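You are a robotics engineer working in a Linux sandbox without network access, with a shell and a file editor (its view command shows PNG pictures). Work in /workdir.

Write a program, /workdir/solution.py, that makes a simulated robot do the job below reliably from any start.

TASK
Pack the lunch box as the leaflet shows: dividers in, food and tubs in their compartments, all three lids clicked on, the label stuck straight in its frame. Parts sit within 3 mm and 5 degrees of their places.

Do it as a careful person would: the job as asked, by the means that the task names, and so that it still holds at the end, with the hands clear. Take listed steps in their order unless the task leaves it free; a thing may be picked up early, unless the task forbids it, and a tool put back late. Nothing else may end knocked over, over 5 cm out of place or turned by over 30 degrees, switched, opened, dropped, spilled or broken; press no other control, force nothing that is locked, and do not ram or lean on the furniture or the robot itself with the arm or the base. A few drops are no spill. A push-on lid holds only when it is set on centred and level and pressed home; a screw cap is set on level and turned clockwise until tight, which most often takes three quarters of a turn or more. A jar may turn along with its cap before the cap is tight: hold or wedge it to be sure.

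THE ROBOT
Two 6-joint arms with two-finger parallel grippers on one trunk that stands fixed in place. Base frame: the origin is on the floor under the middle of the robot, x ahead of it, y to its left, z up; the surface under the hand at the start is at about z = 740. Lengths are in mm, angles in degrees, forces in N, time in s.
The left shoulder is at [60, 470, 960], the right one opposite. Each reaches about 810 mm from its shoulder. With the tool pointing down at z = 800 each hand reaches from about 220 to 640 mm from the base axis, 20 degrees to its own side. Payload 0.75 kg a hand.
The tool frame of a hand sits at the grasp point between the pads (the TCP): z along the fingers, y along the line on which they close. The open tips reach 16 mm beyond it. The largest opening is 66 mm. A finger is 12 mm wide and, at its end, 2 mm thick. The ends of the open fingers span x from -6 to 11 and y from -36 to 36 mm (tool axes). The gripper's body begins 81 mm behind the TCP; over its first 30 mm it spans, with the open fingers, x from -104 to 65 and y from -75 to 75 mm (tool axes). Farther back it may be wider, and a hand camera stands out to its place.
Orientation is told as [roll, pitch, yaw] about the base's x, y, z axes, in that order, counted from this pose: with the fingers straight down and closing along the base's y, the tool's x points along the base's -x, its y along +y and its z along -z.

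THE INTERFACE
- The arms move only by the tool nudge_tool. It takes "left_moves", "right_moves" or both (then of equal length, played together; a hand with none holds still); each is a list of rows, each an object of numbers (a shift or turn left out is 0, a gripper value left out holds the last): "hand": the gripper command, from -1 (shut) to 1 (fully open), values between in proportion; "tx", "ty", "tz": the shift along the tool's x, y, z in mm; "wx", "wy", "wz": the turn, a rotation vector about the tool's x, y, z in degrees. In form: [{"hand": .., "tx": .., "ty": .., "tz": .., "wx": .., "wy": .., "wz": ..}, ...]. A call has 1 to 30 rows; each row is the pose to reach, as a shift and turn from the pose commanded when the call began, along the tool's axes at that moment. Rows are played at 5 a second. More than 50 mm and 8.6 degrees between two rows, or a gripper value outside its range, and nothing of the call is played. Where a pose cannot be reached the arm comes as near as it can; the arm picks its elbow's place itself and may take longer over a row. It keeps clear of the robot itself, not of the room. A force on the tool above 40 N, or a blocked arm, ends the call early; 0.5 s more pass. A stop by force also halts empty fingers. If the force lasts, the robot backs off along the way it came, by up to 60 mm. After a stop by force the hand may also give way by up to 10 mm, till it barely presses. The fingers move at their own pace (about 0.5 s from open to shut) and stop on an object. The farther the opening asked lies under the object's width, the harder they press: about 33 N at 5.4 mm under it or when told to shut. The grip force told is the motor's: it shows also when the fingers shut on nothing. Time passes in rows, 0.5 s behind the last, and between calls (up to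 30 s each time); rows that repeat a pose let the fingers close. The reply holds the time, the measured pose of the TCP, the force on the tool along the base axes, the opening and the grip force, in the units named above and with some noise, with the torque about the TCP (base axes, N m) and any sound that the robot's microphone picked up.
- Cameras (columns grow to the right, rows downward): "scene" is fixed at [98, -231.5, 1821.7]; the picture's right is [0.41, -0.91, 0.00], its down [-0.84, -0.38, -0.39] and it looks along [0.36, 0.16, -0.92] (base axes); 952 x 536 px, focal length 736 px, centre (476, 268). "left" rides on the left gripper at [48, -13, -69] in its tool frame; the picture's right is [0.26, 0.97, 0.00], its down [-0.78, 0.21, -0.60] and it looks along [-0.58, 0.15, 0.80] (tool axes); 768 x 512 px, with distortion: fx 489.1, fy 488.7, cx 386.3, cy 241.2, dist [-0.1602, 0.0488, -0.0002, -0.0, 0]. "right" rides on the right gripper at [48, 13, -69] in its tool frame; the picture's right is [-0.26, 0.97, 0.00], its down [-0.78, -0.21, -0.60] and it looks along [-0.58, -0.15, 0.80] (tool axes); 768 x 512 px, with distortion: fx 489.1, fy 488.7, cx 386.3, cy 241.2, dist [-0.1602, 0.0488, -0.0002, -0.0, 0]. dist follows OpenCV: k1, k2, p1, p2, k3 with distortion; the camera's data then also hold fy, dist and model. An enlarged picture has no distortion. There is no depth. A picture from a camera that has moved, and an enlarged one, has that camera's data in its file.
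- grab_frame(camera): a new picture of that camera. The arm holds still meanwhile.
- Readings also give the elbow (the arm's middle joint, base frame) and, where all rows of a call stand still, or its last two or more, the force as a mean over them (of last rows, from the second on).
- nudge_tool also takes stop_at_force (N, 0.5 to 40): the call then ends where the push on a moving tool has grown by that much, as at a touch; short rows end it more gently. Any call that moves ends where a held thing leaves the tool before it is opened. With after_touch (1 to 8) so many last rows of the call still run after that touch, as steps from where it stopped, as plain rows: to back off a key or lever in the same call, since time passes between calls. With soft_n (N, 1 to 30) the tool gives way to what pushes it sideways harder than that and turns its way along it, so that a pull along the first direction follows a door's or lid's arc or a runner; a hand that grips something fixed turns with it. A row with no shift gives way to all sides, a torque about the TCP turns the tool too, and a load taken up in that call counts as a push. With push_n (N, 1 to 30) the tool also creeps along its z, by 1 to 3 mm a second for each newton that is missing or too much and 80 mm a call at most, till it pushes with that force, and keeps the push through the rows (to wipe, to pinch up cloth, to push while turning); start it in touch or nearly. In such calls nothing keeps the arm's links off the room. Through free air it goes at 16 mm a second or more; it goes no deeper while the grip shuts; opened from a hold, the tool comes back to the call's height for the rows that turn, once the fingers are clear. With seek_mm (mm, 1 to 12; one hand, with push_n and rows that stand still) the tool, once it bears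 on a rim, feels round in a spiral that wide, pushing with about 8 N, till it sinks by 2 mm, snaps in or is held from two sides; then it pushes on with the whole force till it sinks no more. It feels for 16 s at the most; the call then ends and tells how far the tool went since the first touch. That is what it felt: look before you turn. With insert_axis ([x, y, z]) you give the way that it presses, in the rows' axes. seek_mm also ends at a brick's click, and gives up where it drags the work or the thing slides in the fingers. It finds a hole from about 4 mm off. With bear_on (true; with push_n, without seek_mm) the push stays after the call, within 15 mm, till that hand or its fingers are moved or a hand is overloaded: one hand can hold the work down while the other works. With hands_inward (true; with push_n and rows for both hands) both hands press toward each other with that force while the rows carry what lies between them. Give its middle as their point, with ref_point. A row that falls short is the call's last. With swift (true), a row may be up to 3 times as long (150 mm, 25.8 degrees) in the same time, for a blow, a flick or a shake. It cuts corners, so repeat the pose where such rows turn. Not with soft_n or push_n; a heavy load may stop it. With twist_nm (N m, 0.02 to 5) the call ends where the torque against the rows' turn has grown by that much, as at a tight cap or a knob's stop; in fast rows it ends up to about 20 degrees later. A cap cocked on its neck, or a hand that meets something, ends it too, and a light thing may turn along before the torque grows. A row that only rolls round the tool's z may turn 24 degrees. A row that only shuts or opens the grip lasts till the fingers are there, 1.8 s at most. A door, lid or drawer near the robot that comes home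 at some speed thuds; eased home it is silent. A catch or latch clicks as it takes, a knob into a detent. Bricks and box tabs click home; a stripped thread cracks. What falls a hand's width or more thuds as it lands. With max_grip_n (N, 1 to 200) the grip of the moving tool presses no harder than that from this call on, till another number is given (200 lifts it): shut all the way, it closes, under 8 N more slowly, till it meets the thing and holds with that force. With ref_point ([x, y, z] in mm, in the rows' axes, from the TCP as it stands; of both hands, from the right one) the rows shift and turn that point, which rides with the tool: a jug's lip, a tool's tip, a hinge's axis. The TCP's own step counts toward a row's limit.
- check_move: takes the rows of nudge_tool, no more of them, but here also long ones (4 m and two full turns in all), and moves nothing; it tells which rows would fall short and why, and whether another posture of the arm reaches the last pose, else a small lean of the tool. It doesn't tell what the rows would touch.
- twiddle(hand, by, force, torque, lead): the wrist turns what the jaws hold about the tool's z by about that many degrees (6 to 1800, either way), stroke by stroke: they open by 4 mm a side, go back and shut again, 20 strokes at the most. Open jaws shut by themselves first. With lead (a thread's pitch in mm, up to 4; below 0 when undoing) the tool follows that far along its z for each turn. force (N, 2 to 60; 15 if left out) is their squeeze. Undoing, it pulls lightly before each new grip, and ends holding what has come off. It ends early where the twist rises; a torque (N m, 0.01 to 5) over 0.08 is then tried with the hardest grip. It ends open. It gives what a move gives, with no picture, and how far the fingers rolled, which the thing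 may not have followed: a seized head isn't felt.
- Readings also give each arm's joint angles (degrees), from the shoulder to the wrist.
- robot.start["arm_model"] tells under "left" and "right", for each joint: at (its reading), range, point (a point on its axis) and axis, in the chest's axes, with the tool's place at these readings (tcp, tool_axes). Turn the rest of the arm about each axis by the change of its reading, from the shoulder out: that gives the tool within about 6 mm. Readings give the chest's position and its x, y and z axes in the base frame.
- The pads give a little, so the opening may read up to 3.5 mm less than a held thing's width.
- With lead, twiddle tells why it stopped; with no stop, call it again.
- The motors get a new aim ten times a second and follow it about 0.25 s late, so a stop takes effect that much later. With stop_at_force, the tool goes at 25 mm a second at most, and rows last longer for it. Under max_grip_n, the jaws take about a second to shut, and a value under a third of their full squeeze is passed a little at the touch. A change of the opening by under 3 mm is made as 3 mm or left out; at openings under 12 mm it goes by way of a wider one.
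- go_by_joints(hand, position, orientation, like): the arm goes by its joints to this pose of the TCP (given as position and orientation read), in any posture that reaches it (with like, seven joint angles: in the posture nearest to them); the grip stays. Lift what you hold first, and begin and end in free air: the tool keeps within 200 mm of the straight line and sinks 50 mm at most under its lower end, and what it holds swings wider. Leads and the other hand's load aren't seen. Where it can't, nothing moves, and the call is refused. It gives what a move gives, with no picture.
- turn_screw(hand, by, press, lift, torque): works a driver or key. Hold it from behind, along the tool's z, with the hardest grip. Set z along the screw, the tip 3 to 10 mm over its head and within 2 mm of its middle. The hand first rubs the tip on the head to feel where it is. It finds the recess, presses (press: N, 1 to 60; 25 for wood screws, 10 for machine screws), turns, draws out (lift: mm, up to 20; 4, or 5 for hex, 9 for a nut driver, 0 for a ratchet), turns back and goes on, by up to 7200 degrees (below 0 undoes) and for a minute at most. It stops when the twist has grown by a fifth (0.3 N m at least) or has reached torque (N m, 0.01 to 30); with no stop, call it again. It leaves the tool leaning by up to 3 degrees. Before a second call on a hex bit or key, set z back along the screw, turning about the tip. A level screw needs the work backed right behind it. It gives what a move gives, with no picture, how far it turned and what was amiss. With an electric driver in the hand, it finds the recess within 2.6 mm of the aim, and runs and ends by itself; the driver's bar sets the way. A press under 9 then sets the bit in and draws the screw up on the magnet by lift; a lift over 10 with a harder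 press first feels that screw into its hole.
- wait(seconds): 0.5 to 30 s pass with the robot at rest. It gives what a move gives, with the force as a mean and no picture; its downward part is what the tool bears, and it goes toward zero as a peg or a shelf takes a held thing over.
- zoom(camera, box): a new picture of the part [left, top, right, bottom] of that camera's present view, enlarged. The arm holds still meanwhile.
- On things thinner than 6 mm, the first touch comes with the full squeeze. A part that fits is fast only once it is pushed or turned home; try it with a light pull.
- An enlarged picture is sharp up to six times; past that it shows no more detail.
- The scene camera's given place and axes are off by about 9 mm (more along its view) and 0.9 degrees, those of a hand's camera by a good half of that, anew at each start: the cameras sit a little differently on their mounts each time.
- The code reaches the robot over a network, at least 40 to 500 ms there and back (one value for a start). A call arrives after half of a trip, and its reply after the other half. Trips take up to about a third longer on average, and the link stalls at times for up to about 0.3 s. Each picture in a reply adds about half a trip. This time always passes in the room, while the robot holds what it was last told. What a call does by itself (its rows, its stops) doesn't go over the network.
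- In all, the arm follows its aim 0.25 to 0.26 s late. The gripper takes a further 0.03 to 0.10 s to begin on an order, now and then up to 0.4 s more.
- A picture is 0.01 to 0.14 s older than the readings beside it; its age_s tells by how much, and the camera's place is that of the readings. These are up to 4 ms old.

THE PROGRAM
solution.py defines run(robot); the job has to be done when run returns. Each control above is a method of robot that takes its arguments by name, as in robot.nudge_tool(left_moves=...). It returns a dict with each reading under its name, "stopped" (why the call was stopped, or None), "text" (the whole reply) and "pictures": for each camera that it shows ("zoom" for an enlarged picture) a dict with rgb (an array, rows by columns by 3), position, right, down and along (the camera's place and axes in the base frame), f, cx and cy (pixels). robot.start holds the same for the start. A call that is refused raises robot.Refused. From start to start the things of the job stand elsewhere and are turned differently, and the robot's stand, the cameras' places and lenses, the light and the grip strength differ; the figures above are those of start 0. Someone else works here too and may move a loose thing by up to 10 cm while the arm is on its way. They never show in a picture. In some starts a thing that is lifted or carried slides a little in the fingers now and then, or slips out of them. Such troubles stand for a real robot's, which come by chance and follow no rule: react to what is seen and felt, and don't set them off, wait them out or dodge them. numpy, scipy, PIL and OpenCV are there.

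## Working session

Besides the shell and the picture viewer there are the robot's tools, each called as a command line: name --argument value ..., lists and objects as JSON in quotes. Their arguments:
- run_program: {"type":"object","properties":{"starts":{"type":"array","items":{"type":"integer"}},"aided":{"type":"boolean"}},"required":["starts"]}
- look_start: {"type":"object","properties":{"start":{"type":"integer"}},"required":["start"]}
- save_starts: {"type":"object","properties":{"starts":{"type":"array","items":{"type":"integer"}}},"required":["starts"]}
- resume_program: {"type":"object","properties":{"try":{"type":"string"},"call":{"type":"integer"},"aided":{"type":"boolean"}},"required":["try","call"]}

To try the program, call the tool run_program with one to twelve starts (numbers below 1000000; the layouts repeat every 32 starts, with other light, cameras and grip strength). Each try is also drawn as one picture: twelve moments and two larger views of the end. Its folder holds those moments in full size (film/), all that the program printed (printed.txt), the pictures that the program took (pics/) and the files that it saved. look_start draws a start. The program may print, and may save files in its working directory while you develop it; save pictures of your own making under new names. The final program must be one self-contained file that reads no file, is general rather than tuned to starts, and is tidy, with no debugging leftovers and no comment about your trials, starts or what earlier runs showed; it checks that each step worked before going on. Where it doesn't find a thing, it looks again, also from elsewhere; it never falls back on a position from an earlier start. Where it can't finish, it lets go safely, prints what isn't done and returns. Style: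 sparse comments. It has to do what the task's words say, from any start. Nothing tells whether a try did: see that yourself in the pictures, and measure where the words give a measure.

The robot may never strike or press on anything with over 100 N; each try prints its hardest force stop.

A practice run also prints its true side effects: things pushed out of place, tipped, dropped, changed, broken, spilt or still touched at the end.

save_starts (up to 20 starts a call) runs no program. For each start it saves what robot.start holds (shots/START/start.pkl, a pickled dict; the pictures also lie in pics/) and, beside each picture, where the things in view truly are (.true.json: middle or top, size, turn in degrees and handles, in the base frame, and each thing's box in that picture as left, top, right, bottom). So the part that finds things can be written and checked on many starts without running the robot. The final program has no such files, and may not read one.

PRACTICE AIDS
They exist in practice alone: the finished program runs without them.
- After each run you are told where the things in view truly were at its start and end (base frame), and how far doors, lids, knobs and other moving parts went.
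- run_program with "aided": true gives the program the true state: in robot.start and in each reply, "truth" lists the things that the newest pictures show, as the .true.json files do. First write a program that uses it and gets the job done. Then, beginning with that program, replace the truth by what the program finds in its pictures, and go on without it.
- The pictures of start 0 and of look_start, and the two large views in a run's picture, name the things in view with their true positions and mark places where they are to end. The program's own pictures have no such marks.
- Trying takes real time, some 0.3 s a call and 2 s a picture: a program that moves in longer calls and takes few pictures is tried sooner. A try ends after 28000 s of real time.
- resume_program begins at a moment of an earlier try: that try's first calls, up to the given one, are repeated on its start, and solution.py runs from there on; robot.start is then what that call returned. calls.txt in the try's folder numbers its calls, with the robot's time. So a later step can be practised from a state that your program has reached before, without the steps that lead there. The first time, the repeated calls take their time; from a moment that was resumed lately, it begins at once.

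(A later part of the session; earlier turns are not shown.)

```bash
cd /workdir; cat src/20_arm.py src/30_calib.py
```

```text
# ---------------------------------------------------------------- arms

JOINTS = [0, 1, 3, 4, 5, 6]
# Half the play that friction leaves between a joint and its command, in degrees.
PLAY = np.array([0.27, 0.7, 0.48, 0.08, 0.18, 0.38])
READY = np.array([-15.0, -25.0, 113.0, 0.0, 92.0, 0.0])
ASIDE = READY - [40, 0, 0, 0, 0, 0]
OPENING = 66.0


class Arm:
    """One arm. Poses are true ones unless called told; joint angles are as read."""

    def __init__(self, robot, side):
        self.robot, self.side = robot, side
        model = robot.start["arm_model"][side]
        points = np.array(model["point"], float)
        self.sense = 1 if model["axis"][0][2] > 0 else -1
        self.shoulder = points[1] + np.round(robot.start["chest position"])
        self.upper, self.fore = norm(points[3] - points[1]), norm(points[5] - points[3])
        self.hand = norm(model["tcp"] - points[5])
        elbow = points[3] - points[1]
        self.crook = np.degrees(np.arctan2(elbow @ heading(self.sense * model["at"][0]), elbow[2])) - model["at"][1]
        self.limits = np.array(model["range"], float)[JOINTS]
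        self.offset = np.zeros(6)
        self.rise = 0.0
        self.read(robot.start)
        self.command = self.q.copy()
        self.told_mount = self.told(self.q).inv() * told_pose(robot.start["pictures"][side])
        self.mount = self.told_mount
        self.play = PLAY.copy()
        self.white = np.ones(3)
        self.gap = OPENING

    def told(self, q):
        swing = rz(self.sense * q[0])
        fore = swing @ ry(q[1] + q[2])
        R = fore @ rz(self.sense * q[3]) @ ry(q[4]) @ rz(self.sense * q[5])
        upper = swing @ ry(q[1] + self.crook)
        return Pose(self.shoulder + self.upper * upper[:, 2] + self.fore * fore[:, 2] + self.hand * R[:, 2], R)

    def told_joints(self, pose, near):
        """The joint angles nearest to near, and by how far the wrist stays inside the arm's reach."""
        wrist = pose.p - self.hand * pose.R[:, 2] - self.shoulder
        span = norm(wrist)
        spare = self.upper + self.fore - span
        span = np.clip(span, 50, self.upper + self.fore - 0.01)
        lift = np.degrees(np.arccos((self.upper ** 2 + span ** 2 - self.fore ** 2) / (2 * self.upper * span)))
        bend = np.degrees(np.arccos((span ** 2 - self.upper ** 2 - self.fore ** 2) / (2 * self.upper * self.fore)))
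        swing = bearing(wrist)
        shoulder = np.degrees(np.arctan2(norm(wrist[:2]), wrist[2])) - lift - self.crook
        elbow = bend + self.crook
        M = (rz(swing) @ ry(shoulder + elbow)).T @ pose.R
        options = []
        for s in (1, -1):
            roll = bearing(s * M[:2, 2])
            pitch = s * np.degrees(np.arccos(np.clip(M[2, 2], -1, 1)))
            spin = bearing(((rz(roll) @ ry(pitch)).T @ M)[:, 0])
            options.append(np.array([self.sense * swing, shoulder, elbow, self.sense * roll, pitch, self.sense * spin]))
        return min(options, key=lambda q: abs(wrap(q[3] - near[3]))), spare

    def forward(self, q):
        return self.told(q + self.offset).up(self.rise)

    def joints(self, pose, near=None, spare=8.0, margin=4.0):
        """Joint angles for a pose, or None where it is out of reach."""
        q, left = self.told_joints(pose.up(-self.rise), np.zeros(6) if near is None else near)
        q = q - self.offset
        inside = (q > self.limits[:, 0] + margin) & (q < self.limits[:, 1] - margin)
        return q if left >= spare and inside.all() else None

    def read(self, reply):
        roll, pitch, yaw = reply[self.side + "_orientation"]
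        pose = Pose(reply[self.side + "_position"], rz(yaw) @ ry(pitch) @ rx(roll) @ DOWNWARD)
        angles = np.array(reply[self.side + "_joint angles"], float)[JOINTS]
        self.q = self.told_joints(pose, angles)[0] if abs(angles[4]) > 8 else angles
        self.width = reply[self.side + "_width"]
        self.force = np.array(reply[self.side + "_ft_force"], float)
        self.reply = reply

    @property
    def pose(self):
        return self.forward(self.q)

    def play_at(self, q):
        """The shoulder's friction grows with its load."""
        wrist = self.upper * np.sin(np.radians(q[1] + self.crook)) + self.fore * np.sin(np.radians(q[1] + q[2]))
        return self.play * [1, 0.2 + 0.8 * abs(wrist) / 450, 1, 1, 1, 1]

    def send(self, commands, gap=None, **options):
        """Plays joint commands as rows. Returns whether all were played."""
        if gap is not None:
            self.gap = gap
        steps, last = [], self.command
        for command in commands:
            change = self.told(last).to(self.told(command))
            n = int(max(norm(change[:3]) / 45, norm(change[3:]) / 8)) + 1
            steps += [last + (command - last) * k / n for k in range(1, n + 1)]
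            last = command
        for first in range(0, len(steps), 30):
            base, rows = self.told(self.command).inv(), []
            for command in steps[first:first + 30]:
                step = base * self.told(command)
                row = dict(zip(("tx", "ty", "tz", "wx", "wy", "wz"), map(float, np.r_[step.p, rotvec(step.R)])))
                rows.append(row if gap is None else dict(row, hand=float(np.clip(2 * gap / OPENING - 1, -1, 1))))
            reply = self.robot.nudge_tool(**{self.side + "_moves": rows}, **options)
            self.read(reply)
            if reply["stopped"] or "out of reach" in reply["text"]:
                self.command = self.q.copy()
                return False
            self.command = steps[first:first + 30][-1].copy()
        return True

    def track(self, path, gap=None, free=True, **options):
        """Follows joint angles, leading each joint by its play. In free air the lead is checked against the readings."""
        lead, last, commands = self.command - self.q, self.q, []
        lead = np.clip(lead, -self.play_at(last), self.play_at(last))
        for q in path:
            lead = lead + (np.sign(q - last) * self.play_at(q) - lead) * np.minimum(1, np.abs(q - last) / 0.06)
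            commands.append(q + lead)
            last = q
        start = self.q
        done = self.send(commands, gap, **options)
        if done and free:
            play, lag = self.play_at(self.q), self.command - self.q
            sliding = (np.abs(self.q - start) > 0.1) & (np.abs(lead) > 0.9 * play)
            self.command = self.q + np.where(sliding, (lag + lead) / 2, np.clip(lag, -1.2 * play, 1.2 * play))
        return done

    def line(self, goal, speed=120.0, near=None):
        """Joint angles along a straight line, from here or from the posture near, easing in and out."""
        path, near = [], self.q if near is None else near
        start = self.forward(near)
        change = start.to(goal)
        for part in eased(max(norm(change[:3]) / speed, norm(change[3:]) / (speed / 4))):
            near = self.joints(start.nudged(change * part), near, 0.5, 0.0)
            if near is None:
                raise Failed("the %s hand can't reach along a straight line" % self.side)
            path.append(near)
        return path

    def go(self, *goals, speed=120.0, gap=None, **options):
        path = []
        for goal in goals:
            path += self.line(goal, speed, path[-1] if path else None)
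        return self.track(path, gap, **options)

    def arc(self, start, end, lift=0.0):
        """Joint angles along a way by the joints, on which the shoulder lifts by some degrees."""
        seconds = max(norm(self.forward(start).p - self.forward(end).p) / 200, np.abs(end - start).max() / 38, lift / 8)
        hump = lift * np.array([0, -1, 0, 0, 1, 0])
        return [start + (end - start) * part + hump * np.sin(np.pi * min(part, 1)) ** 0.6 for part in eased(seconds)]

    def swing(self, q, gap=None):
        return self.track(self.arc(self.q, q), gap)

    def settle(self, goal, within=0.8, point=(0, 0, 0), height=1.2, turn=0.8, tries=12):
        """Corrects in free air until a point of the tool is where the goal has it.

        Joints that have arrived are left in the middle of their play, where they keep still.
        """
        target = self.joints(goal, self.q, 0.5, 0.0)
        if target is None:
            raise Failed("the %s hand can't reach its place" % self.side)
        stuck = np.zeros(6)
        for k in range(tries + 1):
            start, play, at = self.q, self.play_at(self.q), self.pose(point)
            error, slack = goal(point) - at, 1 + 0.07 * k
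            if max(norm(error[:2]) / within, abs(error[2]) / height, norm(self.pose.to(goal)[3:]) / turn) <= slack:
                return True
            if k == tries:
                return False
            J = np.column_stack([(self.forward(start + step)(point) - at) / 0.01 for step in 0.01 * np.eye(6)])
            miss = target - start
            miss[3:] *= np.abs(miss[3:]) > 0.6 * turn
            rest = error - J @ miss
            miss[:3] += np.linalg.solve(J[:, :3].T @ J[:, :3] + 2 * np.eye(3), J[:, :3].T @ rest)
            effect = np.linalg.norm(J * np.array([1 / within, 1 / within, 1 / height])[:, None], axis=0)
            sense = np.sign(miss) * (np.abs(miss) * np.maximum(effect, 1 / turn) > 0.4)
            lead = np.maximum(sense * (self.command - start) + 0.25 * play * (stuck == sense), 0.6 * play)
            self.send([start + 0.8 * miss * np.abs(sense) + sense * np.minimum(lead, 2.2 * play)])
            stuck = sense * (sense * (self.q - start) < 0.3 * np.abs(miss))

    def feel_play(self):
        """Measures the joints' play by moving them to and fro."""
        home, lags = self.command.copy(), []
        for sense in (1, -1, 1):
            goal = home + sense * 2.0 * np.array([1, -1, 1, 1, -1, 1])
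            self.send([self.command + (goal - self.command) * part for part in np.linspace(0.1, 1, 10)])
            lags.append(self.command - self.q)
        first = (lags[0] + lags[2]) / 2
        felt = np.abs(first - lags[1]) / 2 / (self.play_at(self.q) / self.play)
        self.play = np.clip(0.7 * felt + 0.3 * PLAY, 0.5 * PLAY, 1.8 * PLAY)
        self.command = self.command - (first + lags[1]) / 2

    def set_gap(self, gap, force=200.0):
        """Opens or shuts the fingers while the arm holds still."""
        self.relax()
        self.send([self.command], gap, max_grip_n=force)
        return self.width

    def relax(self):
        self.send([self.q.copy()])

    def picture(self):
        picture = self.robot.grab_frame(camera=self.side)["pictures"][self.side]
        if abs(self.q[4]) > 8:
            self.q = self.told_joints(told_pose(picture) * self.told_mount.inv(), self.q)[0]
        return picture


def eased(seconds):
    """Parts of a way, one a row, for a move that would take this long at its top speed."""
    if seconds <= 0.2:
        return np.array([1.0]) if seconds < 0.05 else np.array([0.7, 1.0])
    ramp = [0.3, 0.65] if seconds > 0.6 else [0.5]
    tail = [0.7, 0.42, 0.2, 0.07] if seconds > 0.6 else [0.5, 0.15]
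    steps = np.array(ramp + [1.0] * max(0, int(np.ceil(5 * seconds - sum(ramp) - sum(tail)))) + tail)
    return np.cumsum(steps) / steps.sum()


# ---------------------------------------------------------------- calibration

BOX = np.array([123.0, 88.5, 50.0])
RIM = rectangle(BOX[0], BOX[1], BOX[2], 12, 4)


def finger_outline():
    """The edges of the open fingers' last 30 mm that the hand's camera sees against the room, in tool axes."""
    parts, y = [], OPENING / 2
    for s in (-1, 1):
        parts.append(segment([-2.15, s * (y + 0.27), 14], [-11.27, s * (y + 2.71), -12], [-1, 0, 0], 2))
        parts.append(segment([0, s * (y + 0.08), 16], [5, s * (y + 0.08), 16.42], [0, 0, 1], 1))
        parts.append(segment([8.88, s * (y + 2.39), 14], [14.18, s * (y + 13.9), -12], [0.3, s, 0], 2))
    return joined(parts)


def signed_distance(mask):
    mask = mask.astype(np.uint8)
    return cv2.distanceTransform(1 - mask, cv2.DIST_L2, 5) - cv2.distanceTransform(mask, cv2.DIST_L2, 5)


def dark_mask(view):
    level = cv2.blur(view.rgb.max(2), (3, 3))
    return cv2.dilate((level < 0.27 * np.percentile(level, 80)).astype(np.uint8), np.ones((5, 5))) > 0


def best_shifts(view, image, outline, reach, turn, count=1):
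    """The poses of the camera that best lay an outline on the picture's edges, by trying all."""
    smooth = cv2.GaussianBlur(image, (0, 0), 3.5)
    clear = cv2.erode((~view.hidden).astype(np.uint8), np.ones((11, 11)), borderValue=0)
    clear[[0, -1]] = clear[:, [0, -1]] = 0
    grad = [cv2.Sobel(smooth, cv2.CV_32F, 1 - k, k) * clear for k in (0, 1)]
    cap = np.percentile(np.hypot(*grad), 98.5)
    shifts = np.array(list(itertools.product(np.arange(-reach, reach + 1, 4), repeat=2)))
    found = []
    for roll, ahead in itertools.product(np.arange(-turn, turn + 0.1, 1.5), np.array([-1.5, 0, 1.5]) * turn):
        pose = view.pose * Pose([0, 0, ahead], rz(roll))
        uv = view.project(outline[0], pose)
        normal = view.edges(image, outline, 1, 0, pose)[2]
        col, row = np.moveaxis(np.clip(np.round(uv + shifts[:, None]), 0, view.size - 1).astype(int), -1, 0)
        score = np.clip(-grad[0][row, col] * normal[:, 0] - grad[1][row, col] * normal[:, 1], -cap / 2, cap).sum(1)
        du, dv = np.degrees(shifts[score.argmax()] / view.f)
        found.append((score.max(), pose * Pose(R=rot([dv, -du, 0]))))
    return [pose for _, pose in sorted(found, key=lambda entry: -entry[0])[:count]]


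def fit_camera(view, image, outline, least, reaches, sigma):
    """The camera's pose from known edges: pose, information, points on an edge, points in sight."""
    start = view.pose
    x, info, hits, in_sight = fit_edges(
        [(view, image, least, lambda y: placed(start * start.nudged(y).inv(), outline))], sigma, reaches)
    return start.nudged(x), info, hits, in_sight


def rim_outline(box, eye):
    """The rim's outer edge, less the sides that are seen from outside and so have no clear edge."""
    rim = placed(box, RIM)
    return rim[:, ((eye - rim[0]) * rim[1]).sum(1) < 0]


def softened(info, shift, turn):
    """A square root of a pose's information, given that the pose itself is only known so well."""
    floor = np.diag(np.repeat([shift, turn], 3) ** 2)
    return np.linalg.cholesky(np.linalg.inv(np.linalg.inv(info + 1e-6 * np.eye(6)) + floor)).T


def table_tint(view, box):
    """The camera's colour cast, from the grey table round the box."""
    points = box(joined(rectangle(BOX[0] + d, BOX[1] + d, 0, 0, 4) for d in (20, 35, 50, 70))[0])
    uv = view.project(points[view.shows(points)])
    colours = np.column_stack([view.sample(view.rgb[..., k], uv) for k in range(3)])
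    colours = colours[(colours.max(1) > 0.45 * np.percentile(colours.max(1), 75)) & (colours.min(1) < 245)]
    tints = colours / colours.mean(1, keepdims=True)
    tint = np.median(tints, 0)
    for _ in range(4):
        distance = np.abs(tints - tint).max(1)
        tint = np.median(tints[distance <= np.percentile(distance, 50)], 0)
    return tint * view.white / np.mean(tint * view.white)


def sight_rim(view, box, reach=0, turn=0.0):
    """Where the camera is if the box stands as given: pose and information, or None."""
    outline, start, best = rim_outline(box, view.pose.p), view.pose, (0, None)
    for guess in best_shifts(view, view.grey, outline, reach, turn, 4) if reach else [start]:
        view.pose = guess
        view.pose = fit_camera(view, view.grey, outline, 3, (12, 6), [6, 6, 6, 1.2, 1.2, 1.2])[0]
        pose, info, hits, in_sight = fit_camera(view, view.grey, outline, 3, (4, 2), [15, 15, 15, 3, 3, 3])
        if hits > max(35, 0.75 * in_sight, best[0]):
            best = (hits, (pose, info))
    view.pose = start
    return best[1]


class Calibration:
    """Joint offsets, camera mounts and the box's pose, from pictures of the box's rim and of the fingers."""
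    ARM_SIGMA = [1.5, 0.3, 0.3, 2.5, 2.0, 3.0, 1.0, 6, 6, 6, 0.7, 0.7, 0.7]

    def __init__(self, arms, box):
        self.arms, self.box = arms, box
        self.first_box = box
        self.x = np.zeros(29)
        self.sightings, self.mounts, self.tints = {}, {}, {}

    def apply(self, x):
        for arm, part in zip(self.arms, (x[:13], x[13:26])):
            arm.offset, arm.rise, arm.mount = part[:6], part[6], arm.told_mount.nudged(part[7:])
        self.box = self.first_box.nudged(np.r_[x[26:28], 0, 0, 0, x[28]])

    def errors(self, x):
        self.apply(x)
        errors = []
        for (arm, _), (q, seen, axes, weight) in self.sightings.items():
            error = seen.to(self.box.inv() * arm.forward(q) * arm.mount)
            errors.append(weight @ np.r_[axes @ error[:3], axes @ error[3:]])
        return np.array(errors + [weight @ seen.to(arm.mount) for arm, (seen, weight) in self.mounts.items()])

    def update(self):
        self.x = solve(lambda x: self.errors(x).ravel(), self.x, 2 * self.ARM_SIGMA + [20, 20, 2], scale=3.0)[0]
        self.apply(self.x)

    def see_fingers(self, arm, pictures):
        """The fingers are what stays dark in all pictures."""
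        view, outline = View(pictures[0], arm.told_mount), finger_outline()
        level = np.max([picture["rgb"].max(2) for picture in pictures], 0).astype(np.float32)
        cut = 0.55 * np.percentile(level, 80)
        distance, sigma = signed_distance(cv2.blur(level, (3, 3)) < cut), [6, 6, 6, 0.7, 0.7, 0.7]
        x = np.zeros(6)
        for scale in (40.0, 10.0, 3.0):
            x = solve(lambda y: view.sample(distance, view.project(outline[0], arm.told_mount.nudged(y)), 0) / scale,
                      x, sigma, scale=1.0, rounds=8)[0]
        view.pose = arm.told_mount.nudged(x)
        pose, info, hits, _ = fit_camera(view, -np.minimum(level, 1.25 * cut), outline, 4, (5, 3, 2), sigma)
        if hits < 0.7 * outline.shape[1]:
            raise Failed("the %s hand's camera doesn't make out the fingers" % arm.side)
        self.mounts[arm] = (pose, softened(info, 0.1, 0.07))

    def see_box(self, arm, key, q, picture, reach, turn):
        view = View(picture, arm.forward(q) * arm.mount)
        view.hidden = dark_mask(view)
        seen = sight_rim(view, self.box, reach, turn)
        self.sightings.pop((arm, key), None)
        if seen:
            self.tints[arm, key] = table_tint(View(picture, seen[0]), self.box)
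            self.sightings[arm, key] = (q, self.box.inv() * seen[0], self.box.R, softened(4 * seen[1], 0.25, 0.08))

    def fit(self, arm, shots):
        """Returns how many of the pictures agree with the result."""
        self.see_fingers(arm, [picture for _, picture in shots])
        self.update()
        for reach, turn in ((108, 7.5), (40, 3.0), (0, 0)):
            for key, (q, picture) in enumerate(shots):
                self.see_box(arm, key, q, picture, reach, turn)
            self.update()
        tints = sorted((tint for key, tint in self.tints.items() if key[0] is arm), key=lambda tint: tint[0] / tint[2])
        arm.white = tints[len(tints) // 3] if tints else arm.white
        errors = np.linalg.norm(self.errors(self.x), axis=1)
        return sum(key[0] is arm and error < 7 for key, error in zip(self.sightings, errors))

    def stations(self, arm, count):
        """Postures that show the box and between them tell most about the arm."""
        def camera(q, x):
            return arm.told(q + x[:6]) * arm.told_mount.nudged(x[6:])

        options, target = [], self.box.p + UP * 40
        outward = bearing(target - arm.shoulder)
        for turn, pitch, roll, distance in itertools.product((-120, -80, -40, 0, 40, 80, 120), (-35, -15, 5, 25),
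                                                             (-22, 0, 22), (230, 300, 380, 450)):
            R = rz(outward + turn) @ ry(pitch) @ rx(roll) @ DOWNWARD
            sight = R @ arm.told_mount.R @ unit([0, -0.2, 1])
            tool = Pose(target - distance * sight - R @ arm.told_mount.p, R)
            q = arm.joints(tool, None, 20, 12)
            if q is None or q[4] < 25 or tool.p[2] < TABLE + 150 or tool.p[0] > self.box.p[0] + 90:
                continue
            if sight[2] > -0.56 or norm(tool.p[:2] - arm.shoulder[:2]) < 200:
                continue
            base = camera(q, np.zeros(12))
            J = np.column_stack([base.to(camera(q, step)) / 0.01 for step in 0.01 * np.eye(12)])
            options.append((q, J * np.repeat([1, 4], 3)[:, None] * 230 / distance))
        info, chosen = np.diag(1 / np.delete(self.ARM_SIGMA, 6) ** 2), []
        for _ in range(min(count, len(options))):
            best = max(range(len(options)), key=lambda k: np.linalg.slogdet(info + options[k][1].T @ options[k][1])[1])
            q, J = options.pop(best)
            info += J.T @ J
            chosen.append(q)
        return sorted(chosen, key=lambda q: q[5])

    def run(self, arm, count=7):
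        shots = []
        for q in self.stations(arm, count):
            arm.swing(q, gap=OPENING)
            if not shots:
                arm.feel_play()
            arm.relax()
            picture = arm.picture()
            shots.append((arm.q, picture))
        return self.fit(arm, shots) >= count - 2


def find_box(view):
    """The box in a wide view: an evenly bright rectangle of its size with darker ground all round."""
    step = 3.0
    top, seen, grid = view.flat(view.grey, (430, -100), (330, 480), TABLE + BOX[2], step)
    top = np.log(top + 5)
    ground = np.median(top[seen & (top > np.percentile(top[seen], 45))])
    rough = np.abs(top - cv2.medianBlur(top, 5))
    top = np.clip(top - ground, -0.1, 0.45)
    offsets = np.stack(np.meshgrid(*[np.arange(-56, 57) * step] * 2, 0, indexing="ij"), -1)[:, :, 0]
    best = (-np.inf, None)
    for yaw in range(-90, 90, 3):
        beyond = (np.abs(offsets @ rz(yaw))[..., :2] - BOX[:2]).max(-1)
        inner, band, outer = (np.float32(m / m.sum()) for m in
                              (beyond < -25, (beyond < 0) & (beyond >= -9), (beyond > 3) & (beyond < 20)))
        score = cv2.filter2D(top, -1, (inner + band) / 2 - outer) - 12 * cv2.filter2D(rough, -1, inner)
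        if score.max() > best[0]:
            best = (score.max(), standing(*grid.reshape(-1, 3)[score.argmax(), :2], TABLE, yaw))
    return best[1] if best[0] > 0.05 else None
```

```bash
cd /workdir; cat src/40_things.py src/50_plan.py
```

```text
# ---------------------------------------------------------------- things

FLOOR = 4.0
TRAY = np.array([144.0, 84.5, 12.0])
LYING = np.array([6.0, 6.0, 0.01, 0.01, 0.01, 8.0])


def block(xs, ys, zs):
    return np.array(list(itertools.product(xs, ys, zs)), float)


def turned(*rings):
    return np.vstack([circle(radius, z, 48)[0] for radius, z in rings])


def lump(a, b, height, power, upright):
    """A superellipsoid."""
    ring = circle(1, 0, 48)[0]
    ring = ring / (np.abs(ring) ** power).sum(1, keepdims=True) ** (1 / power) * [a, b, 0]
    return np.vstack([ring * (1 - abs(t) ** upright) ** (1 / upright) + UP * (1 + t) * height / 2
                      for t in np.sin(np.linspace(-1.45, 1.45, 13))])


def silhouette(hull, eye, step):
    """The outline of a convex body, seen from a place."""
    middle = hull.mean(0)
    sight = unit(middle - eye)
    side = unit(np.cross(sight, [0.3, 0.9, 0.1]))
    flat = (hull - eye) @ np.array([side, np.cross(sight, side)]).T * (norm(middle - eye) / ((hull - eye) @ sight))[:, None]
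    order = cv2.convexHull(np.float32(flat), returnPoints=False).ravel()
    order = np.r_[order, order[0]]
    way = np.r_[0, np.cumsum(np.linalg.norm(np.diff(flat[order], axis=0), axis=1))]
    marks = np.arange(step / 2, way[-1], step)
    points = np.column_stack([np.interp(marks, way, hull[order, k]) for k in range(3)])
    along = unit(np.diff(hull[order], axis=0))[np.searchsorted(way, marks) - 1]
    outward = unit(np.cross(along, points - eye))
    outward *= np.sign(((points - middle) * outward).sum(1))[:, None]
    return np.stack([points, outward, np.cross(unit(points - eye), outward)])


class Kind:
    """A convex shape that stands on its origin and is gripped across its y.

    colour: red against the table's brightness, green over red and blue over red, then how far each of these and its
    mottling may stray. channels: the mix of colours in which it
    is brighter than its ground, by at least contrast. marks: edges to use in place of its silhouette. rough: how far
    its true outline strays, in mm.
    """

    def __init__(self, name, hull, colour=None, channels=(0, 0, -1), contrast=0.2, marks=None, rough=1.0,
                 round=False, squeeze=200.0, hold=14.0):
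        self.name, self.hull, self.colour, self.channels, self.contrast = name, hull, colour, channels, contrast
        self.marks, self.rough, self.round, self.squeeze, self.hold = marks, rough, round, squeeze, hold
        self.half, self.height = np.ptp(hull[:, :2], axis=0) / 2, hull[:, 2].max()
        self.corner = 0.0 if len(hull) == 8 else self.half[1] * (1.0 if round else 0.6)
        self.level = self.height / 2 if marks is None else marks[0, 0, 2]

    def outline(self, pose, eye):
        """In the thing's own axes."""
        if self.marks is not None:
            return self.marks
        return silhouette(self.hull, pose.inv()(eye), 1.0 + self.half[0] / 60)

    def image(self, rgb, brightness):
        return rgb @ np.float32(self.channels) / np.float32(brightness * self.contrast)

    def likeness(self, view, pose):
        """How well the colour at a pose suits this kind, from 0 to 1."""
        ring = circle(1, 0, 16)[0] * np.r_[self.half, 0]
        points = pose(np.vstack([ring * part for part in (0.5, 0.6, 0.7)]) + UP * 0.85 * self.height)
        uv = view.project(points[view.shows(points)])
        if self.colour is None or len(uv) < 8:
            return float(self.colour is None)
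        colours = np.array([view.sample(view.rgb[..., k], uv) for k in range(3)]) + 3
        r, g, b = np.median(colours, 1)
        mottle = np.divide(*np.percentile(colours.sum(0), (85, 15)))
        miss = np.log(np.array([r / view.brightness, g / r, b / r, mottle]) / (*self.colour[0], 1)) / self.colour[1]
        return float(np.exp(-0.5 * miss @ miss))


class Divider(Kind):
    """Known by its bright top face and its ends."""

    def __init__(self, name, length):
        a = length / 2
        super().__init__(name, block((-a, a), (-1.5, 1.5), (0, 40)), ((0.6, 0.39, 0.23), (0.6, 0.35, 0.6, 9)), (1, -1, 0),
                         0.1, rectangle(a, 1.5, 40, 0.7, 2.5), hold=28)

    def outline(self, pose, eye):
        sides = silhouette(self.hull, pose.inv()(eye), 1.5)
        return joined([self.marks, sides[:, (np.abs(sides[0, :, 0]) > self.half[0] - 0.01) & (sides[0, :, 2] > 5)]])


class Crumbed(Kind):
    """Known by how vivid it is, which its shadow doesn't change."""

    def image(self, rgb, brightness):
        return (rgb[..., 0] - rgb[..., 2]) / (rgb[..., 0] + rgb[..., 2] + np.float32(0.1 * brightness)) / 0.25


def frame_marks(a, b, z):
    inner = rectangle(a - 2, b - 2, z, 2, 2)
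    inner[1] *= -1
    return joined([rectangle(a, b, z, 2, 2), inner])


LONG = Divider("long divider", 239)
SHORT = Divider("short divider", 170)
CROQUETTE = Crumbed("croquette", lump(34, 25, 30, 2.8, 2.7) + [0.8, -1.4, 0], ((1.11, 0.57, 0.19), (0.4, 0.25, 0.6, 2)), rough=3, squeeze=4.5)
RIB = Kind("rib", lump(30, 19.5, 28, 3.5, 3.5) @ rz(-1.6), ((0.44, 0.53, 0.49), (0.5, 0.4, 0.5, 3)), rough=2, squeeze=4.5)
BITE = Crumbed("chicken bite", lump(17.7, 17.7, 28, 2, 2.7), ((0.82, 0.48, 0.21), (0.4, 0.25, 0.6, 2)), rough=3, round=True,
            squeeze=4.5)
ROLL = Kind("rice roll", turned((18.5, 0), (18.5, 22)), ((1.38, 1, 1), (0.3, 0.1, 0.12, 1.5)), (0, 0, 1),
            marks=circle(17.7, 22, 80), round=True, squeeze=4.5, hold=15)
RADISH = Kind("radish tub", turned((22, 0), (25, 30)), ((1.45, 1.05, 0.94), (0.3, 0.1, 0.2, 0.3)), (0, 1, -1), 0.08, circle(24.8, 30, 100), round=True,
              squeeze=8.0, hold=22)
SAUCE = Kind("sauce tub", turned((22, 0), (25, 30)), ((0.64, 0.36, 0.28), (0.5, 0.35, 0.5, 1)), (1, -0.5, -0.5), 0.1, circle(24.8, 30, 100), round=True, squeeze=8.0, hold=22)
TUB_LID = Kind("tub lid", turned((29, 0), (29, 11)), ((1.03, 1, 1), (0.25, 0.06, 0.08, 0.2)), (-0.33, -0.34, -0.33), 0.025,
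               rough=1.5, round=True, squeeze=12.0, hold=8)
BIG_LID = Kind("big lid", block((-126, 126), (-91.5, 91.5), (0, 12)), None, (0.33, 0.34, 0.33), 0.12, frame_marks(32, 42, 12))
LABEL = Kind("label", block((-25, 25), (-35, 35), (0, 0.2)), ((1.43, 1, 1), (0.35, 0.12, 0.15, 9)), (1, 0, 0),
             marks=rectangle(25, 35, 0, 1.5, 1.5))
LUNCH_BOX = Kind("box", block((-123, 123), (-88.5, 88.5), (0, 50)), None, (0.33, 0.34, 0.33), 0.08, RIM)


class Thing:
    """Its place is in the box's axes; so is its seat, once it lies in the box."""

    def __init__(self, kind, x=0.0, y=0.0, z=FLOOR, yaw=0.0):
        self.kind, self.place = kind, standing(x, y, z, yaw)
        self.box = self.seat = self.last = None
        self.tries = 0

    @property
    def pose(self):
        return self.box.pose * self.seat if self.box else self.seat

    def put(self, pose, box=None):
        self.box, self.seat = box, box.pose.inv() * pose if box else pose

    def lose(self, where=None):
        self.last = self.pose if where is None else Pose(where, (self.pose or self.last).R)
        self.put(None)

    def miss(self):
        """How far it lies from its place, in mm and in degrees."""
        if not self.box:
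            return np.inf, np.inf
        return norm((self.seat.p - self.place.p)[:2]), abs(wrap(self.seat.yaw - self.place.yaw, 180)) * (not self.kind.round)


def search(view, kind, centre, half, floor, yaw=0.0, turn=90.0):
    """Likely poses of a thing that stands within a rectangle of the table, each with a score of at most 1."""
    step, found, eye = 1.5, [], view.pose.p
    half = np.broadcast_to(half, 2)
    counts = np.ceil(half / 90).astype(int)
    tile = half / counts
    reach = int(norm(kind.half) / step) + 16
    yaws = [0] if kind.round else yaw + np.linspace(-turn, turn, 2 * int(turn * kind.half.max() / kind.rough / 130) + 3)
    image = kind.image(view.rgb, view.brightness)
    for index in itertools.product(*map(range, counts)):
        middle = np.r_[centre[:2] - half + (2 * np.array(index) + 1) * tile, floor + kind.level]
        top, seen, grid = view.flat(image, middle[:2], tile + reach * step, middle[2], step)
        seen = np.float32(cv2.erode(seen.view(np.uint8), np.ones((3, 3))))
        if not seen.any():
            continue
        blur = max(0.8, 0.6 * kind.rough)
        slope = np.stack(np.gradient(cv2.GaussianBlur(top, (0, 0), blur)))
        slope *= seen / (np.hypot(*slope) + 0.2 / blur)
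        best, best_yaw = np.zeros(top.shape), np.zeros(top.shape)
        for angle in yaws:
            pose = standing(*middle[:2], floor, angle)
            outline = placed(pose, kind.outline(pose, eye))
            points, beside, ahead = (eye + (p - eye) * (middle[2] - eye[2]) / (p[:, 2:] - eye[2])
                                     for p in (outline[0], outline[0] + outline[1], outline[0] + outline[2]))
            outward = np.cross(unit(ahead - points), UP)
            outward *= np.sign(((beside - points) * outward).sum(1))[:, None]
            ends = np.abs(outline[1] @ pose.R[:, 0]) > 0.5
            weight = (1 + ends * len(ends) / max(1, ends.sum()) * isinstance(kind, Divider))
            kernel = np.zeros((3, 2 * reach + 1, 2 * reach + 1), np.float32)
            cells = tuple(np.clip(np.round((points - middle)[:, :2] / step).astype(int) + reach, 0, 2 * reach).T)
            for layer, values in zip(kernel, (-outward[:, 0], -outward[:, 1], 1)):
                np.add.at(layer, cells, values * weight / weight.sum())
            score = sum(cv2.filter2D(slope[k], -1, kernel[k]) for k in (0, 1))
            score /= np.sqrt(np.maximum(cv2.filter2D(seen, -1, kernel[2]), 0.2))
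            best_yaw[score > best] = angle
            best = np.maximum(best, score)
        peaks = (best == cv2.dilate(best, np.ones((7, 7)))) & (best > 0.15)
        for i, j in np.argwhere(peaks[reach:-reach, reach:-reach]) + reach:
            pose = standing(*grid[i, j, :2], floor, best_yaw[i, j])
            found.append((best[i, j] * kind.likeness(view, pose) ** 0.5, pose))
    return sorted(found, key=lambda entry: -entry[0])


def fit_pose(kind, pose, views, sigma=LYING, reach=5.0, pivot=None):
    """Lays a thing's outline on the pictures; sigma is in the axes of the pivot, or else the thing's own.

    Returns the pose, the share of the outline in sight that lies on an edge, and the share in sight.
    """
    pivot = pivot or pose
    rest = pivot.inv() * pose

    def moved(x):
        return pivot * Pose(x[:3], rot(x[3:6])) * rest

    def grown(outline, x):
        return placed(moved(x), np.stack([outline[0] + x[6] * outline[1], outline[1], outline[2]]))

    scale = max(view.pixels_per_mm(pose.p) for view in views)
    images = [cv2.GaussianBlur(kind.image(view.rgb, view.brightness), (0, 0), max(0.5, 0.2 * kind.rough * scale))
              for view in views]
    sigma = np.r_[sigma[:3], np.multiply(sigma[3:], 0.001 if kind.round else 1), 0.1 * kind.rough]
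    x, least = np.zeros(7), 0.3 / max(1.0, 0.25 * kind.rough * scale)
    for mm in (reach, max(reach / 2, kind.rough), kind.rough, kind.rough):
        outlines = [kind.outline(moved(x), view.pose.p) for view in views]
        parts = [(view, image, least, lambda y, outline=outline: grown(outline, y))
                 for view, image, outline in zip(views, images, outlines)]
        x, _, hits, in_sight = fit_edges(parts, sigma, [max(2.0, round(mm * scale))], x, max(0.6, 0.6 * (kind.rough - 1) * scale))
    dbg('      fit', kind.name, x, hits, in_sight) if globals().get('VERBOSE') else 0
    return moved(x), hits / max(in_sight, 10), in_sight / sum(outline.shape[1] for outline in outlines)


# ---------------------------------------------------------------- room and grasps

PAD = np.array([3.0, 0.0, 11.0])
HAND_BODY = [((-32, 28), (-75, 75), (-105, -81)), ((-45, 40), (-45, 45), (-215, -105)), ((38, 62), (-25, 25), (-84, -60)),
             ((-104, -45), (-24, 24), (-135, -97))]


def finger(gap, side, depths):
    return np.vstack([block(np.linspace(-1.45 - 0.35 * t, 8.47 + 0.2 * t, 4),
                            side * (gap / 2 + np.array([0.094 * t, 1.5 + 0.44 * min(t, 58)])), [16 - t]) for t in depths])


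@functools.lru_cache(64)
def hand_points(gap):
    """Points on the hand's surface, in tool axes."""
    depths = np.r_[0:48:3, 48:98:7]
    body = [block(*(np.linspace(a, b, int((b - a) / 25) + 2) for a, b in part)) for part in HAND_BODY]
    return np.vstack([finger(gap, 1, depths), finger(gap, -1, depths)] + body)


def arm_parts(arm):
    """The arm as convex bodies."""
    tool, q = arm.pose, arm.q + arm.offset
    elbow = arm.shoulder + arm.upper * (rz(arm.sense * q[0]) @ ry(q[1] + arm.crook))[:, 2]
    cube = block(*[(-38, 38)] * 3)
    return ([tool(finger(arm.width, side, np.arange(0, 98, 4))) for side in (1, -1)]
            + [tool(block((-15, 0, 21), side * (arm.width / 2 + np.array([2.5, 16, 31])), (-30, -55, -81))) for side in (1, -1)]
            + [tool(block(*part)) for part in HAND_BODY]
            + [np.vstack([elbow + cube, end + cube]) for end in (arm.shoulder, tool([0, 0, -arm.hand]))])


class Solid:
    """A block that stands on the origin of its pose; corner rounds its upright edges and bevel its level ones."""

    def __init__(self, pose, a, b, height, corner=0.0, bevel=0.0):
        self.pose, self.half = pose * Pose([0, 0, height / 2]), np.array([a, b, height / 2])
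        self.corner, self.bevel = corner, bevel

    def distance(self, points):
        d = np.abs((points - self.pose.p) @ self.pose.R) - self.half + [self.corner, self.corner, self.bevel]
        out = np.maximum(d, 0)
        flat = np.hypot(out[..., 0], out[..., 1]) + np.minimum(d[..., :2].max(-1), 0) - self.corner + self.bevel
        return np.hypot(np.maximum(flat, 0), out[..., 2]) + np.minimum(np.maximum(flat, d[..., 2]), 0) - self.bevel

    def corners(self):
        return self.pose(block(*[(-h, h) for h in self.half]))


PLATFORM = Solid(standing(-124, 0, 0), 300, 650, 862)


def solid_of(kind, pose):
    return Solid(pose, *kind.half, kind.height, kind.corner, 11.0 * (kind.rough > 1.5))


def walls(pose, a, b, height, thickness):
    return ([Solid(pose * Pose([s * (a - thickness / 2), 0, 0]), thickness / 2, b, height) for s in (1, -1)]
            + [Solid(pose * Pose([0, s * (b - thickness / 2), 0]), a, thickness / 2, height) for s in (1, -1)])


def clearance(poses, points, solids, most=30.0):
    """For each pose, how near its points come to any of the solids."""
    cloud = np.array([pose(points) for pose in poses])
    least = np.full(len(poses), most)
    for solid in solids:
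        extent = np.abs(solid.pose.R) @ solid.half + most
        low = cloud[..., 2].min(0) < solid.pose.p[2] + extent[2]
        if low.any():
            near = (np.abs(cloud[:, low, :2] - solid.pose.p[:2]) < extent[:2]).all(-1).any(1)
            least[near] = np.minimum(least[near], solid.distance(cloud[near][:, low]).min(1))
    return least


@functools.lru_cache(None)
def grasps(kind):
    """Tool poses in the thing's axes, each as (cost, on taking it, once it hangs in the fingers)."""
    spots, rolls, pitches = [(0, 0, 0, 0), (1.5, 0, 3, 0), (4, 0, 5.5, 0)], [0], range(-40, 41, 10)
    upright = kind in (LONG, SHORT)
    if kind is TUB_LID:
        spots = spots[:1]
    elif upright:
        spots = [(abs(x) / 25, x, 0, 0) for x in ((0, -40, 40) if kind is LONG else (-24, 24))]
        rolls, pitches = [0, -4, 4, -8, 8, -13, 13, -18, 18, -24, 24, -30, 30], range(-30, 31, 10)
    elif kind is BIG_LID:
        spots, pitches = [(0, x, 0, 90) for x in (-80, 80)], range(-30, 31, 10)
    elif kind.rough > 1.5:
        rolls = [0, -12, 12, -23, 23] if kind.round else [0, -6, 6]
    options = []
    for (cost, x, z, yaw), pitch, roll in itertools.product(spots, pitches, rolls):
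        rise = abs(roll) / (5 if upright else 9)
        taking = standing(x, 0, kind.hold + z + rise, yaw) * Pose(R=rx(roll) @ ry(pitch) @ DOWNWARD) * Pose(-PAD)
        hanging = standing(x, 0, kind.hold) * Pose(R=ry(pitch) @ DOWNWARD) * Pose(-PAD) if upright else taking
        cost += (pitch / 15) ** 2 + abs(pitch) / 20 + abs(roll) * (1 if upright else (1 + z) / 8)
        lowest = taking(hand_points(grip_width(kind) + 8))[:, 2].min()
        options.append((cost + 2 * max(0, 2.5 - lowest) ** 2, taking, hanging))
    return sorted(options, key=lambda entry: entry[0])


def turns(kind, pose):
    return [pose * Pose(R=rz(angle)) for angle in range(0, 360, 15 if kind.round else 180)]


def reach_cost(arm, tool, rise):
    """What speaks against a posture, and its joint angles; None where the tool can't be there and rise from it."""
    span = max(norm(tool.up(z)([0, 0, -arm.hand]) - arm.shoulder) for z in (0, rise))
    spare = arm.upper + arm.fore - span
    q = arm.joints(tool, None, 4, np.array([8, 1, 8, 8, 8, 8])) if 4 < spare < 385 else None
    if q is None or q[4] < 15:
        return None
    return max(0, 30 - spare) ** 2 / 120 + max(0, 70 - spare) / 25 + (q[5] / 140) ** 4 + (q[3] / 60) ** 2, q


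def stances(arm, poses, grasp, points, solids, soft):
    """The poses of a thing at which this grasp is possible, as (cost, pose, joint angles)."""
    options = [(pose, reach_cost(arm, pose * grasp, TABLE + 65 - pose.p[2])) for pose in poses]
    options = [(pose, *found) for pose, found in options if found]
    if not options:
        return []
    tools = [pose * grasp for pose, _, _ in options]
    room, far = clearance(tools, points, solids, 8.0), clearance(tools, points, soft, 15.0)
    return [(cost + 0.5 * max(0, 5 - r) ** 2 + (15 - f) / 10, pose, q)
            for (pose, cost, q), r, f in zip(options, room, far) if r > -1.5]


class Plan:
    """One arm takes a thing and sets it down at the pose end. The tool's poses are in the thing's axes."""

    def __init__(self, cost, arm, taking, hanging, end, gap):
        self.cost, self.arm, self.taking, self.hanging, self.end, self.gap = cost, arm, taking, hanging, end, gap


def grip_width(kind):
    return 14.0 if kind is BIG_LID else 2 * kind.half[1] - 1.5 * (kind.rough - 1) * (kind.rough > 1.5)


def best_plan(arms, kind, start, end, solids, soft, margins=(7, 4)):
    """The cheapest way to bring a thing from start to end; margins are the fingers' play on each side as they take it."""
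    best, narrow = None, hand_points(min(OPENING, grip_width(kind) + 2))
    for (cost, taking, hanging), arm in itertools.product(grasps(kind), arms):
        if best and cost > best.cost:
            break
        ends = [entry for entry in stances(arm, turns(kind, end), hanging, narrow, solids, soft)
                if not best or cost + entry[0] < best.cost]
        lean = 180 - hanging.tilt
        for extra, margin in enumerate(margins if ends else ()):
            gap = min(OPENING, grip_width(kind) + 2 * margin)
            starts = stances(arm, turns(kind, start), taking, hand_points(gap), solids, soft)
            for (a, first, p), (b, last, q) in itertools.product(starts, ends):
                total = cost + 2 * extra + a + b + abs(p[5] - q[5]) / 120 * (1 + lean / 8)
                if not best or total < best.cost:
                    turn = start.inv() * first
                    total += 3 * (kind in (CROQUETTE, RIB) and abs(wrap(last.yaw - turn.yaw - end.yaw)) > 90)
                    if not best or total < best.cost:
                        best = Plan(total, arm, turn * taking, turn * hanging, last * turn.inv(), gap)
            if starts and min(entry[0] for entry in starts) < 2:
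                break
    return best
```

```bash
cd /workdir; cat src/60_cell.py
```

```text
# ---------------------------------------------------------------- seeing and moving

# Where to look first: the middle and half size of a part of the table, counted from the box.
ZONES = [((235, 0), (115, 250), (LONG, SHORT)), ((-40, 365), (150, 195), (CROQUETTE, RIB, BITE, ROLL)),
         ((195, 210), (225, 135), (SAUCE, RADISH, TUB_LID)), ((215, 445), (205, 125), (SAUCE, RADISH, TUB_LID)),
         ((85, -295), (200, 120), (LABEL, BIG_LID))]
FLOORS = {LONG: 6.0, SHORT: 6.0, CROQUETTE: FLOOR, RIB: FLOOR, BITE: FLOOR, ROLL: FLOOR, LABEL: 75.5}


class Cell:
    """The robot with its calibrated cameras, and what it knows of the things."""

    def __init__(self, robot, things):
        self.robot, self.things = robot, things
        self.right, self.left = self.arms = [Arm(robot, "right"), Arm(robot, "left")]
        self.scene_pose = told_pose(robot.start["pictures"]["scene"])
        self.scene_white = np.ones(3)
        self.wide = self.home = self.tray = None
        self.box = Thing(LUNCH_BOX)
        self.fixtures, self.leaflet = [], []

    def of_kind(self, *kinds):
        return [thing for thing in self.things if thing.kind in kinds]

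    def solids(self, *without):
        solids = self.fixtures + [PLATFORM]
        if self.box.pose:
            solids += walls(self.box.pose, *BOX, 3)
        if self.tray:
            solids += walls(self.tray, *TRAY, 5)
        return solids + [solid_of(thing.kind, thing.pose) for thing in self.things if thing.pose and thing not in without]

    def route(self, arm, start, end, held=None):
        """A way by the joints that keeps clear of everything; held is a thing and its pose in tool axes."""
        points = hand_points(max(arm.gap, arm.width))
        if held:
            points = np.vstack([points, held[1](surface(held[0].kind))])
        solids = self.solids(held and held[0]) + [Solid(standing(0, 0, 0), 2000, 2000, TABLE)]
        needed = clearance([arm.forward(start), arm.forward(end)], points, solids, 22.0).min() - 2
        for lift in (0, 1.5, 3, 5, 8, 12, 18, 26):
            path = arm.arc(start, end, lift)
            if clearance([arm.forward(q) for q in path], points, solids).min() >= needed:
                break
        return path

    def risen(self, arm, z):
        """The way up to a height, drawn in as far as that takes."""
        pose = arm.pose
        if pose.p[2] > z - 3:
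            return [arm.q]
        inward = unit((arm.shoulder - pose.p) * [1, 1, 0])
        for back in range(0, 200, 3):
            goal = pose.up(z - pose.p[2]).shifted(inward * back)
            if arm.joints(goal, arm.q, 2, 1) is not None:
                return arm.line(goal, 100)
        raise Failed("the %s hand can't rise" % arm.side)

    def travel(self, arm, goal, rise=0.0, held=None, gap=None):
        """Rises to a height, then goes to a pose or posture. Returns whether it got there."""
        path = self.risen(arm, rise)
        q = arm.joints(goal, None, 1, 1) if isinstance(goal, Pose) else goal
        if q is None:
            raise Failed("the %s hand can't reach its place" % arm.side)
        return arm.track(path + self.route(arm, path[-1], q, held), gap)

    def park(self, arm, posture=READY):
        for _ in range(3):
            if np.abs(arm.q - posture).max() < 4:
                return
            self.travel(arm, posture, TABLE + 95)

    def masked(self, view, own=None):
        for arm in self.arms:
            for part in arm_parts(arm)[:4 if arm is own else None]:
                view.hide(part, 5 if own else 2 * view.pixels_per_mm(part[0]))
        return view

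    def scene(self, centre=None, half=None):
        """The scene camera's view, enlarged round a place if one is given."""
        if centre is not None:
            a, b = np.broadcast_to(half, 2)
            uv = self.wide.project(block((-a, a), (-b, b), (0, 60)) + np.r_[centre[:2], TABLE], self.scene_pose)
            uv = np.clip(uv, 0, self.wide.size)
            if np.ptp(uv, axis=0).min() > 20:
                reply = self.robot.zoom(camera="scene", box=[int(v) for v in np.r_[uv.min(0), uv.max(0)]])
                view = View(reply["pictures"]["zoom"], self.scene_pose, self.scene_white)
                return self.masked(view)
        self.wide = View(self.robot.grab_frame(camera="scene")["pictures"]["scene"], self.scene_pose, self.scene_white)
        return self.masked(self.wide)

    def glance(self, arm):
        picture = arm.picture()
        return self.masked(View(picture, arm.pose * arm.mount, arm.white), arm)

    def scene_on_box(self, box):
        """Where the scene camera is if the box stands as given, or None."""
        close = self.scene(box.p, 160)
        rim, sigma = placed(box, RIM), [9, 9, 16, 0.5, 0.5, 0.7]
        close.pose = best_shifts(close, close.grey, rim, 48, 3.0)[0]
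        pose, _, hits, in_sight = fit_camera(close, close.grey, rim, 2, (12, 6, 3, 2, 2), sigma)
        dbg("   scene", self.scene_pose.to(pose), hits, in_sight)
        return pose if hits > 0.7 * max(in_sight, 100) else None

    def calibrate(self):
        for arm in self.arms:
            self.park(arm, ASIDE)
        for _ in range(4):
            box = find_box(self.scene())
            before = box and self.scene_on_box(box)
            if not before:
                continue
            self.scene_white = table_tint(self.wide, box)
            self.box.put(box)
            calibration, agreed = Calibration(self.arms, box), True
            for arm in self.arms:
                agreed = calibration.run(arm) and agreed
                self.park(arm, ASIDE)
            dbg("calibration", calibration.x, np.linalg.norm(calibration.errors(calibration.x), axis=1), calibration.apply(calibration.x), [a.play for a in self.arms])
            after = self.scene_on_box(box)
            rim = box(RIM[0])
            if agreed and after and np.abs((before.inv()(rim) - after.inv()(rim))[:, :2]).max() < 1.5:
                self.box.put(calibration.box)
                self.home = calibration.box.p
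                self.scene_pose = calibration.box * box.inv() * after
                return
        raise Failed("the cameras couldn't be calibrated on the box")

    def taken(self, kind, pose, by=None):
        """Whether another thing is known to stand there."""
        others = [thing for thing in self.things if thing.pose and thing is not by and thing.kind is not LABEL
                  and not (thing.box and thing.kind in (LONG, SHORT))]
        return kind is not LUNCH_BOX and any(
            Solid(thing.pose, *thing.kind.half, 100).distance(pose.p + 20 * UP) < max(10, kind.half[1] / 3) for thing in others)

    def sight(self, view, thing, candidates):
        """The first of a search's candidates that is free and fits the thing's outline, or None."""
        kind = thing.kind
        for score, pose in candidates[:8]:
            if score > 0.22 and not self.taken(kind, pose, thing):
                pose, fitting, visible = fit_pose(kind, pose, [view], reach=2.5)
                dbg("      sight", kind.name, pose.p, "%.1f score %.2f fit %.2f vis %.2f like %.2f" % (pose.yaw, score, fitting, visible, kind.likeness(view, pose)), truth_of("", pose.p))
                if fitting > 0.3 + 0.3 / kind.rough ** 2 and visible > 0.2:
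                    return pose
        return None

    def resight(self, view, thing, reach, turn):
        """Corrects the pose of a thing that stands about where it did. Returns whether it is seen."""
        pose = self.sight(view, thing, search(view, thing.kind, thing.pose.p, reach, thing.pose.p[2], thing.pose.yaw, turn))
        if pose:
            thing.put(Pose(pose.p, thing.pose.R) if thing.kind.round or not turn else pose, thing.box)
        return bool(pose)

    def track_box(self):
        """A close view of the box; finds it anew if it has been moved."""
        for _ in range(3):
            view = self.scene(self.box.pose.p, 105 + 35 * np.abs(self.box.pose.R[:2, 0]))
            if self.resight(view, self.box, 12, 4):
                return view
            self.resight(self.scene(self.box.pose.p, 260), self.box, 130, 50)
        raise Mishap("the box isn't in sight")

    def floor_at(self, p):
        for pose, half in ((self.box.pose, BOX), (self.tray, TRAY)):
            if pose and (np.abs(pose.inv()(p))[:2] < half[:2]).all():
                return TABLE + FLOOR
        return TABLE

    def seek(self, view, thing, centre, half):
        """Looks for a lost thing in a view. Returns whether it is found."""
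        kind = thing.kind
        floor = TABLE + FLOORS.get(kind, 0.0) * (kind in (LONG, SHORT, LABEL))
        pose = self.sight(view, thing, search(view, kind, centre, half, floor, thing.last.yaw if thing.last else -90))
        if not pose:
            return False
        sight = pose(UP * kind.level) - view.pose.p
        pose = pose.shifted(sight * (max(floor, self.floor_at(pose.p)) - floor) / sight[2])
        inside = (np.abs(self.box.pose.inv()(pose.p))[:2] < BOX[:2]).all()
        thing.put(pose, self.box if inside else None)
        return True

    def find(self, thing):
        """Looks round where a thing was last seen and where its kind is laid out, then with the arms elsewhere."""
        areas = [(thing.last.p, np.array([130, 130]))] if thing.last else []
        areas += [(self.home[:2] + shift, np.add(half, 60)) for shift, half, kinds in ZONES if thing.kind in kinds]
        for posture in (READY, ASIDE):
            for arm in self.arms:
                self.park(arm, posture)
            for centre, half in areas:
                if self.seek(self.scene(centre, half + thing.kind.half[0]), thing, centre, half):
                    return
        raise Failed("the %s isn't to be found" % thing.kind.name)

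    def update(self, thing):
        """Makes sure of where a loose thing and its neighbours stand."""
        view = self.scene(thing.pose.p, 130)
        for other in self.things:
            if other.pose and not other.box and norm((other.pose.p - thing.pose.p)[:2]) < 110:
                if view.shows(other.pose(other.kind.hull)).mean() > 0.9 and not self.resight(view, other, 6, 4):
                    other.lose()
        for other in self.things:
            if not other.pose:
                self.find(other)

    def survey(self):
        for shift, half, kinds in ZONES:
            centre, half = self.home[:2] + shift, np.array(half, float)
            view = self.scene(centre, half + 25)
            for kind in kinds:
                missing = [thing for thing in self.of_kind(kind) if not thing.pose]
                candidates = missing and search(view, kind, centre, half, TABLE + FLOORS.get(kind, 0.0), -90,
                                                30 if isinstance(kind, Divider) else 90)
                for thing in missing:
                    thing.put(self.sight(view, thing, candidates))
        self.furnish()

    def furnish(self):
        """Places the tray, the rack, the leaflet and the dispenser by the things that they hold."""
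        food = [thing.pose.p[:2] for thing in self.of_kind(CROQUETTE, RIB, BITE, ROLL) if thing.pose]
        if len(food) > 4:
            centre, size, angle = cv2.minAreaRect(np.float32(food))
            self.tray = standing(*centre, TABLE, angle + 90 * (size[0] < size[1]))
        dividers = [thing.pose for thing in self.of_kind(LONG, SHORT) if thing.pose]
        if dividers:
            middle = np.mean([pose.p for pose in dividers], 0)
            self.fixtures.append(Solid(standing(*middle[:2], TABLE, dividers[0].yaw), 72, 50, 17))
            back = max(pose.p[0] for pose in dividers) + 60
            self.leaflet = [Solid(Pose([back, middle[1], TABLE], ry(15)) * Pose([50, 0, 0]), 50, 270, 320)]
        label = self.of_kind(LABEL)[0]
        if label.pose:
            if label.pose.R[0, 1] < 0:
                label.put(label.pose * Pose(R=rz(180)))
            self.fixtures.append(Solid(label.pose * Pose([0, 53, TABLE - label.pose.p[2]]), 59, 55, 75))


def surface(kind):
    """Points on a thing's surface."""
    if len(kind.hull) > 8:
        return kind.hull[::2]
    return block(*(np.linspace(-h, h, int(h / 8) + 2) for h in kind.half), (0, kind.height))
```

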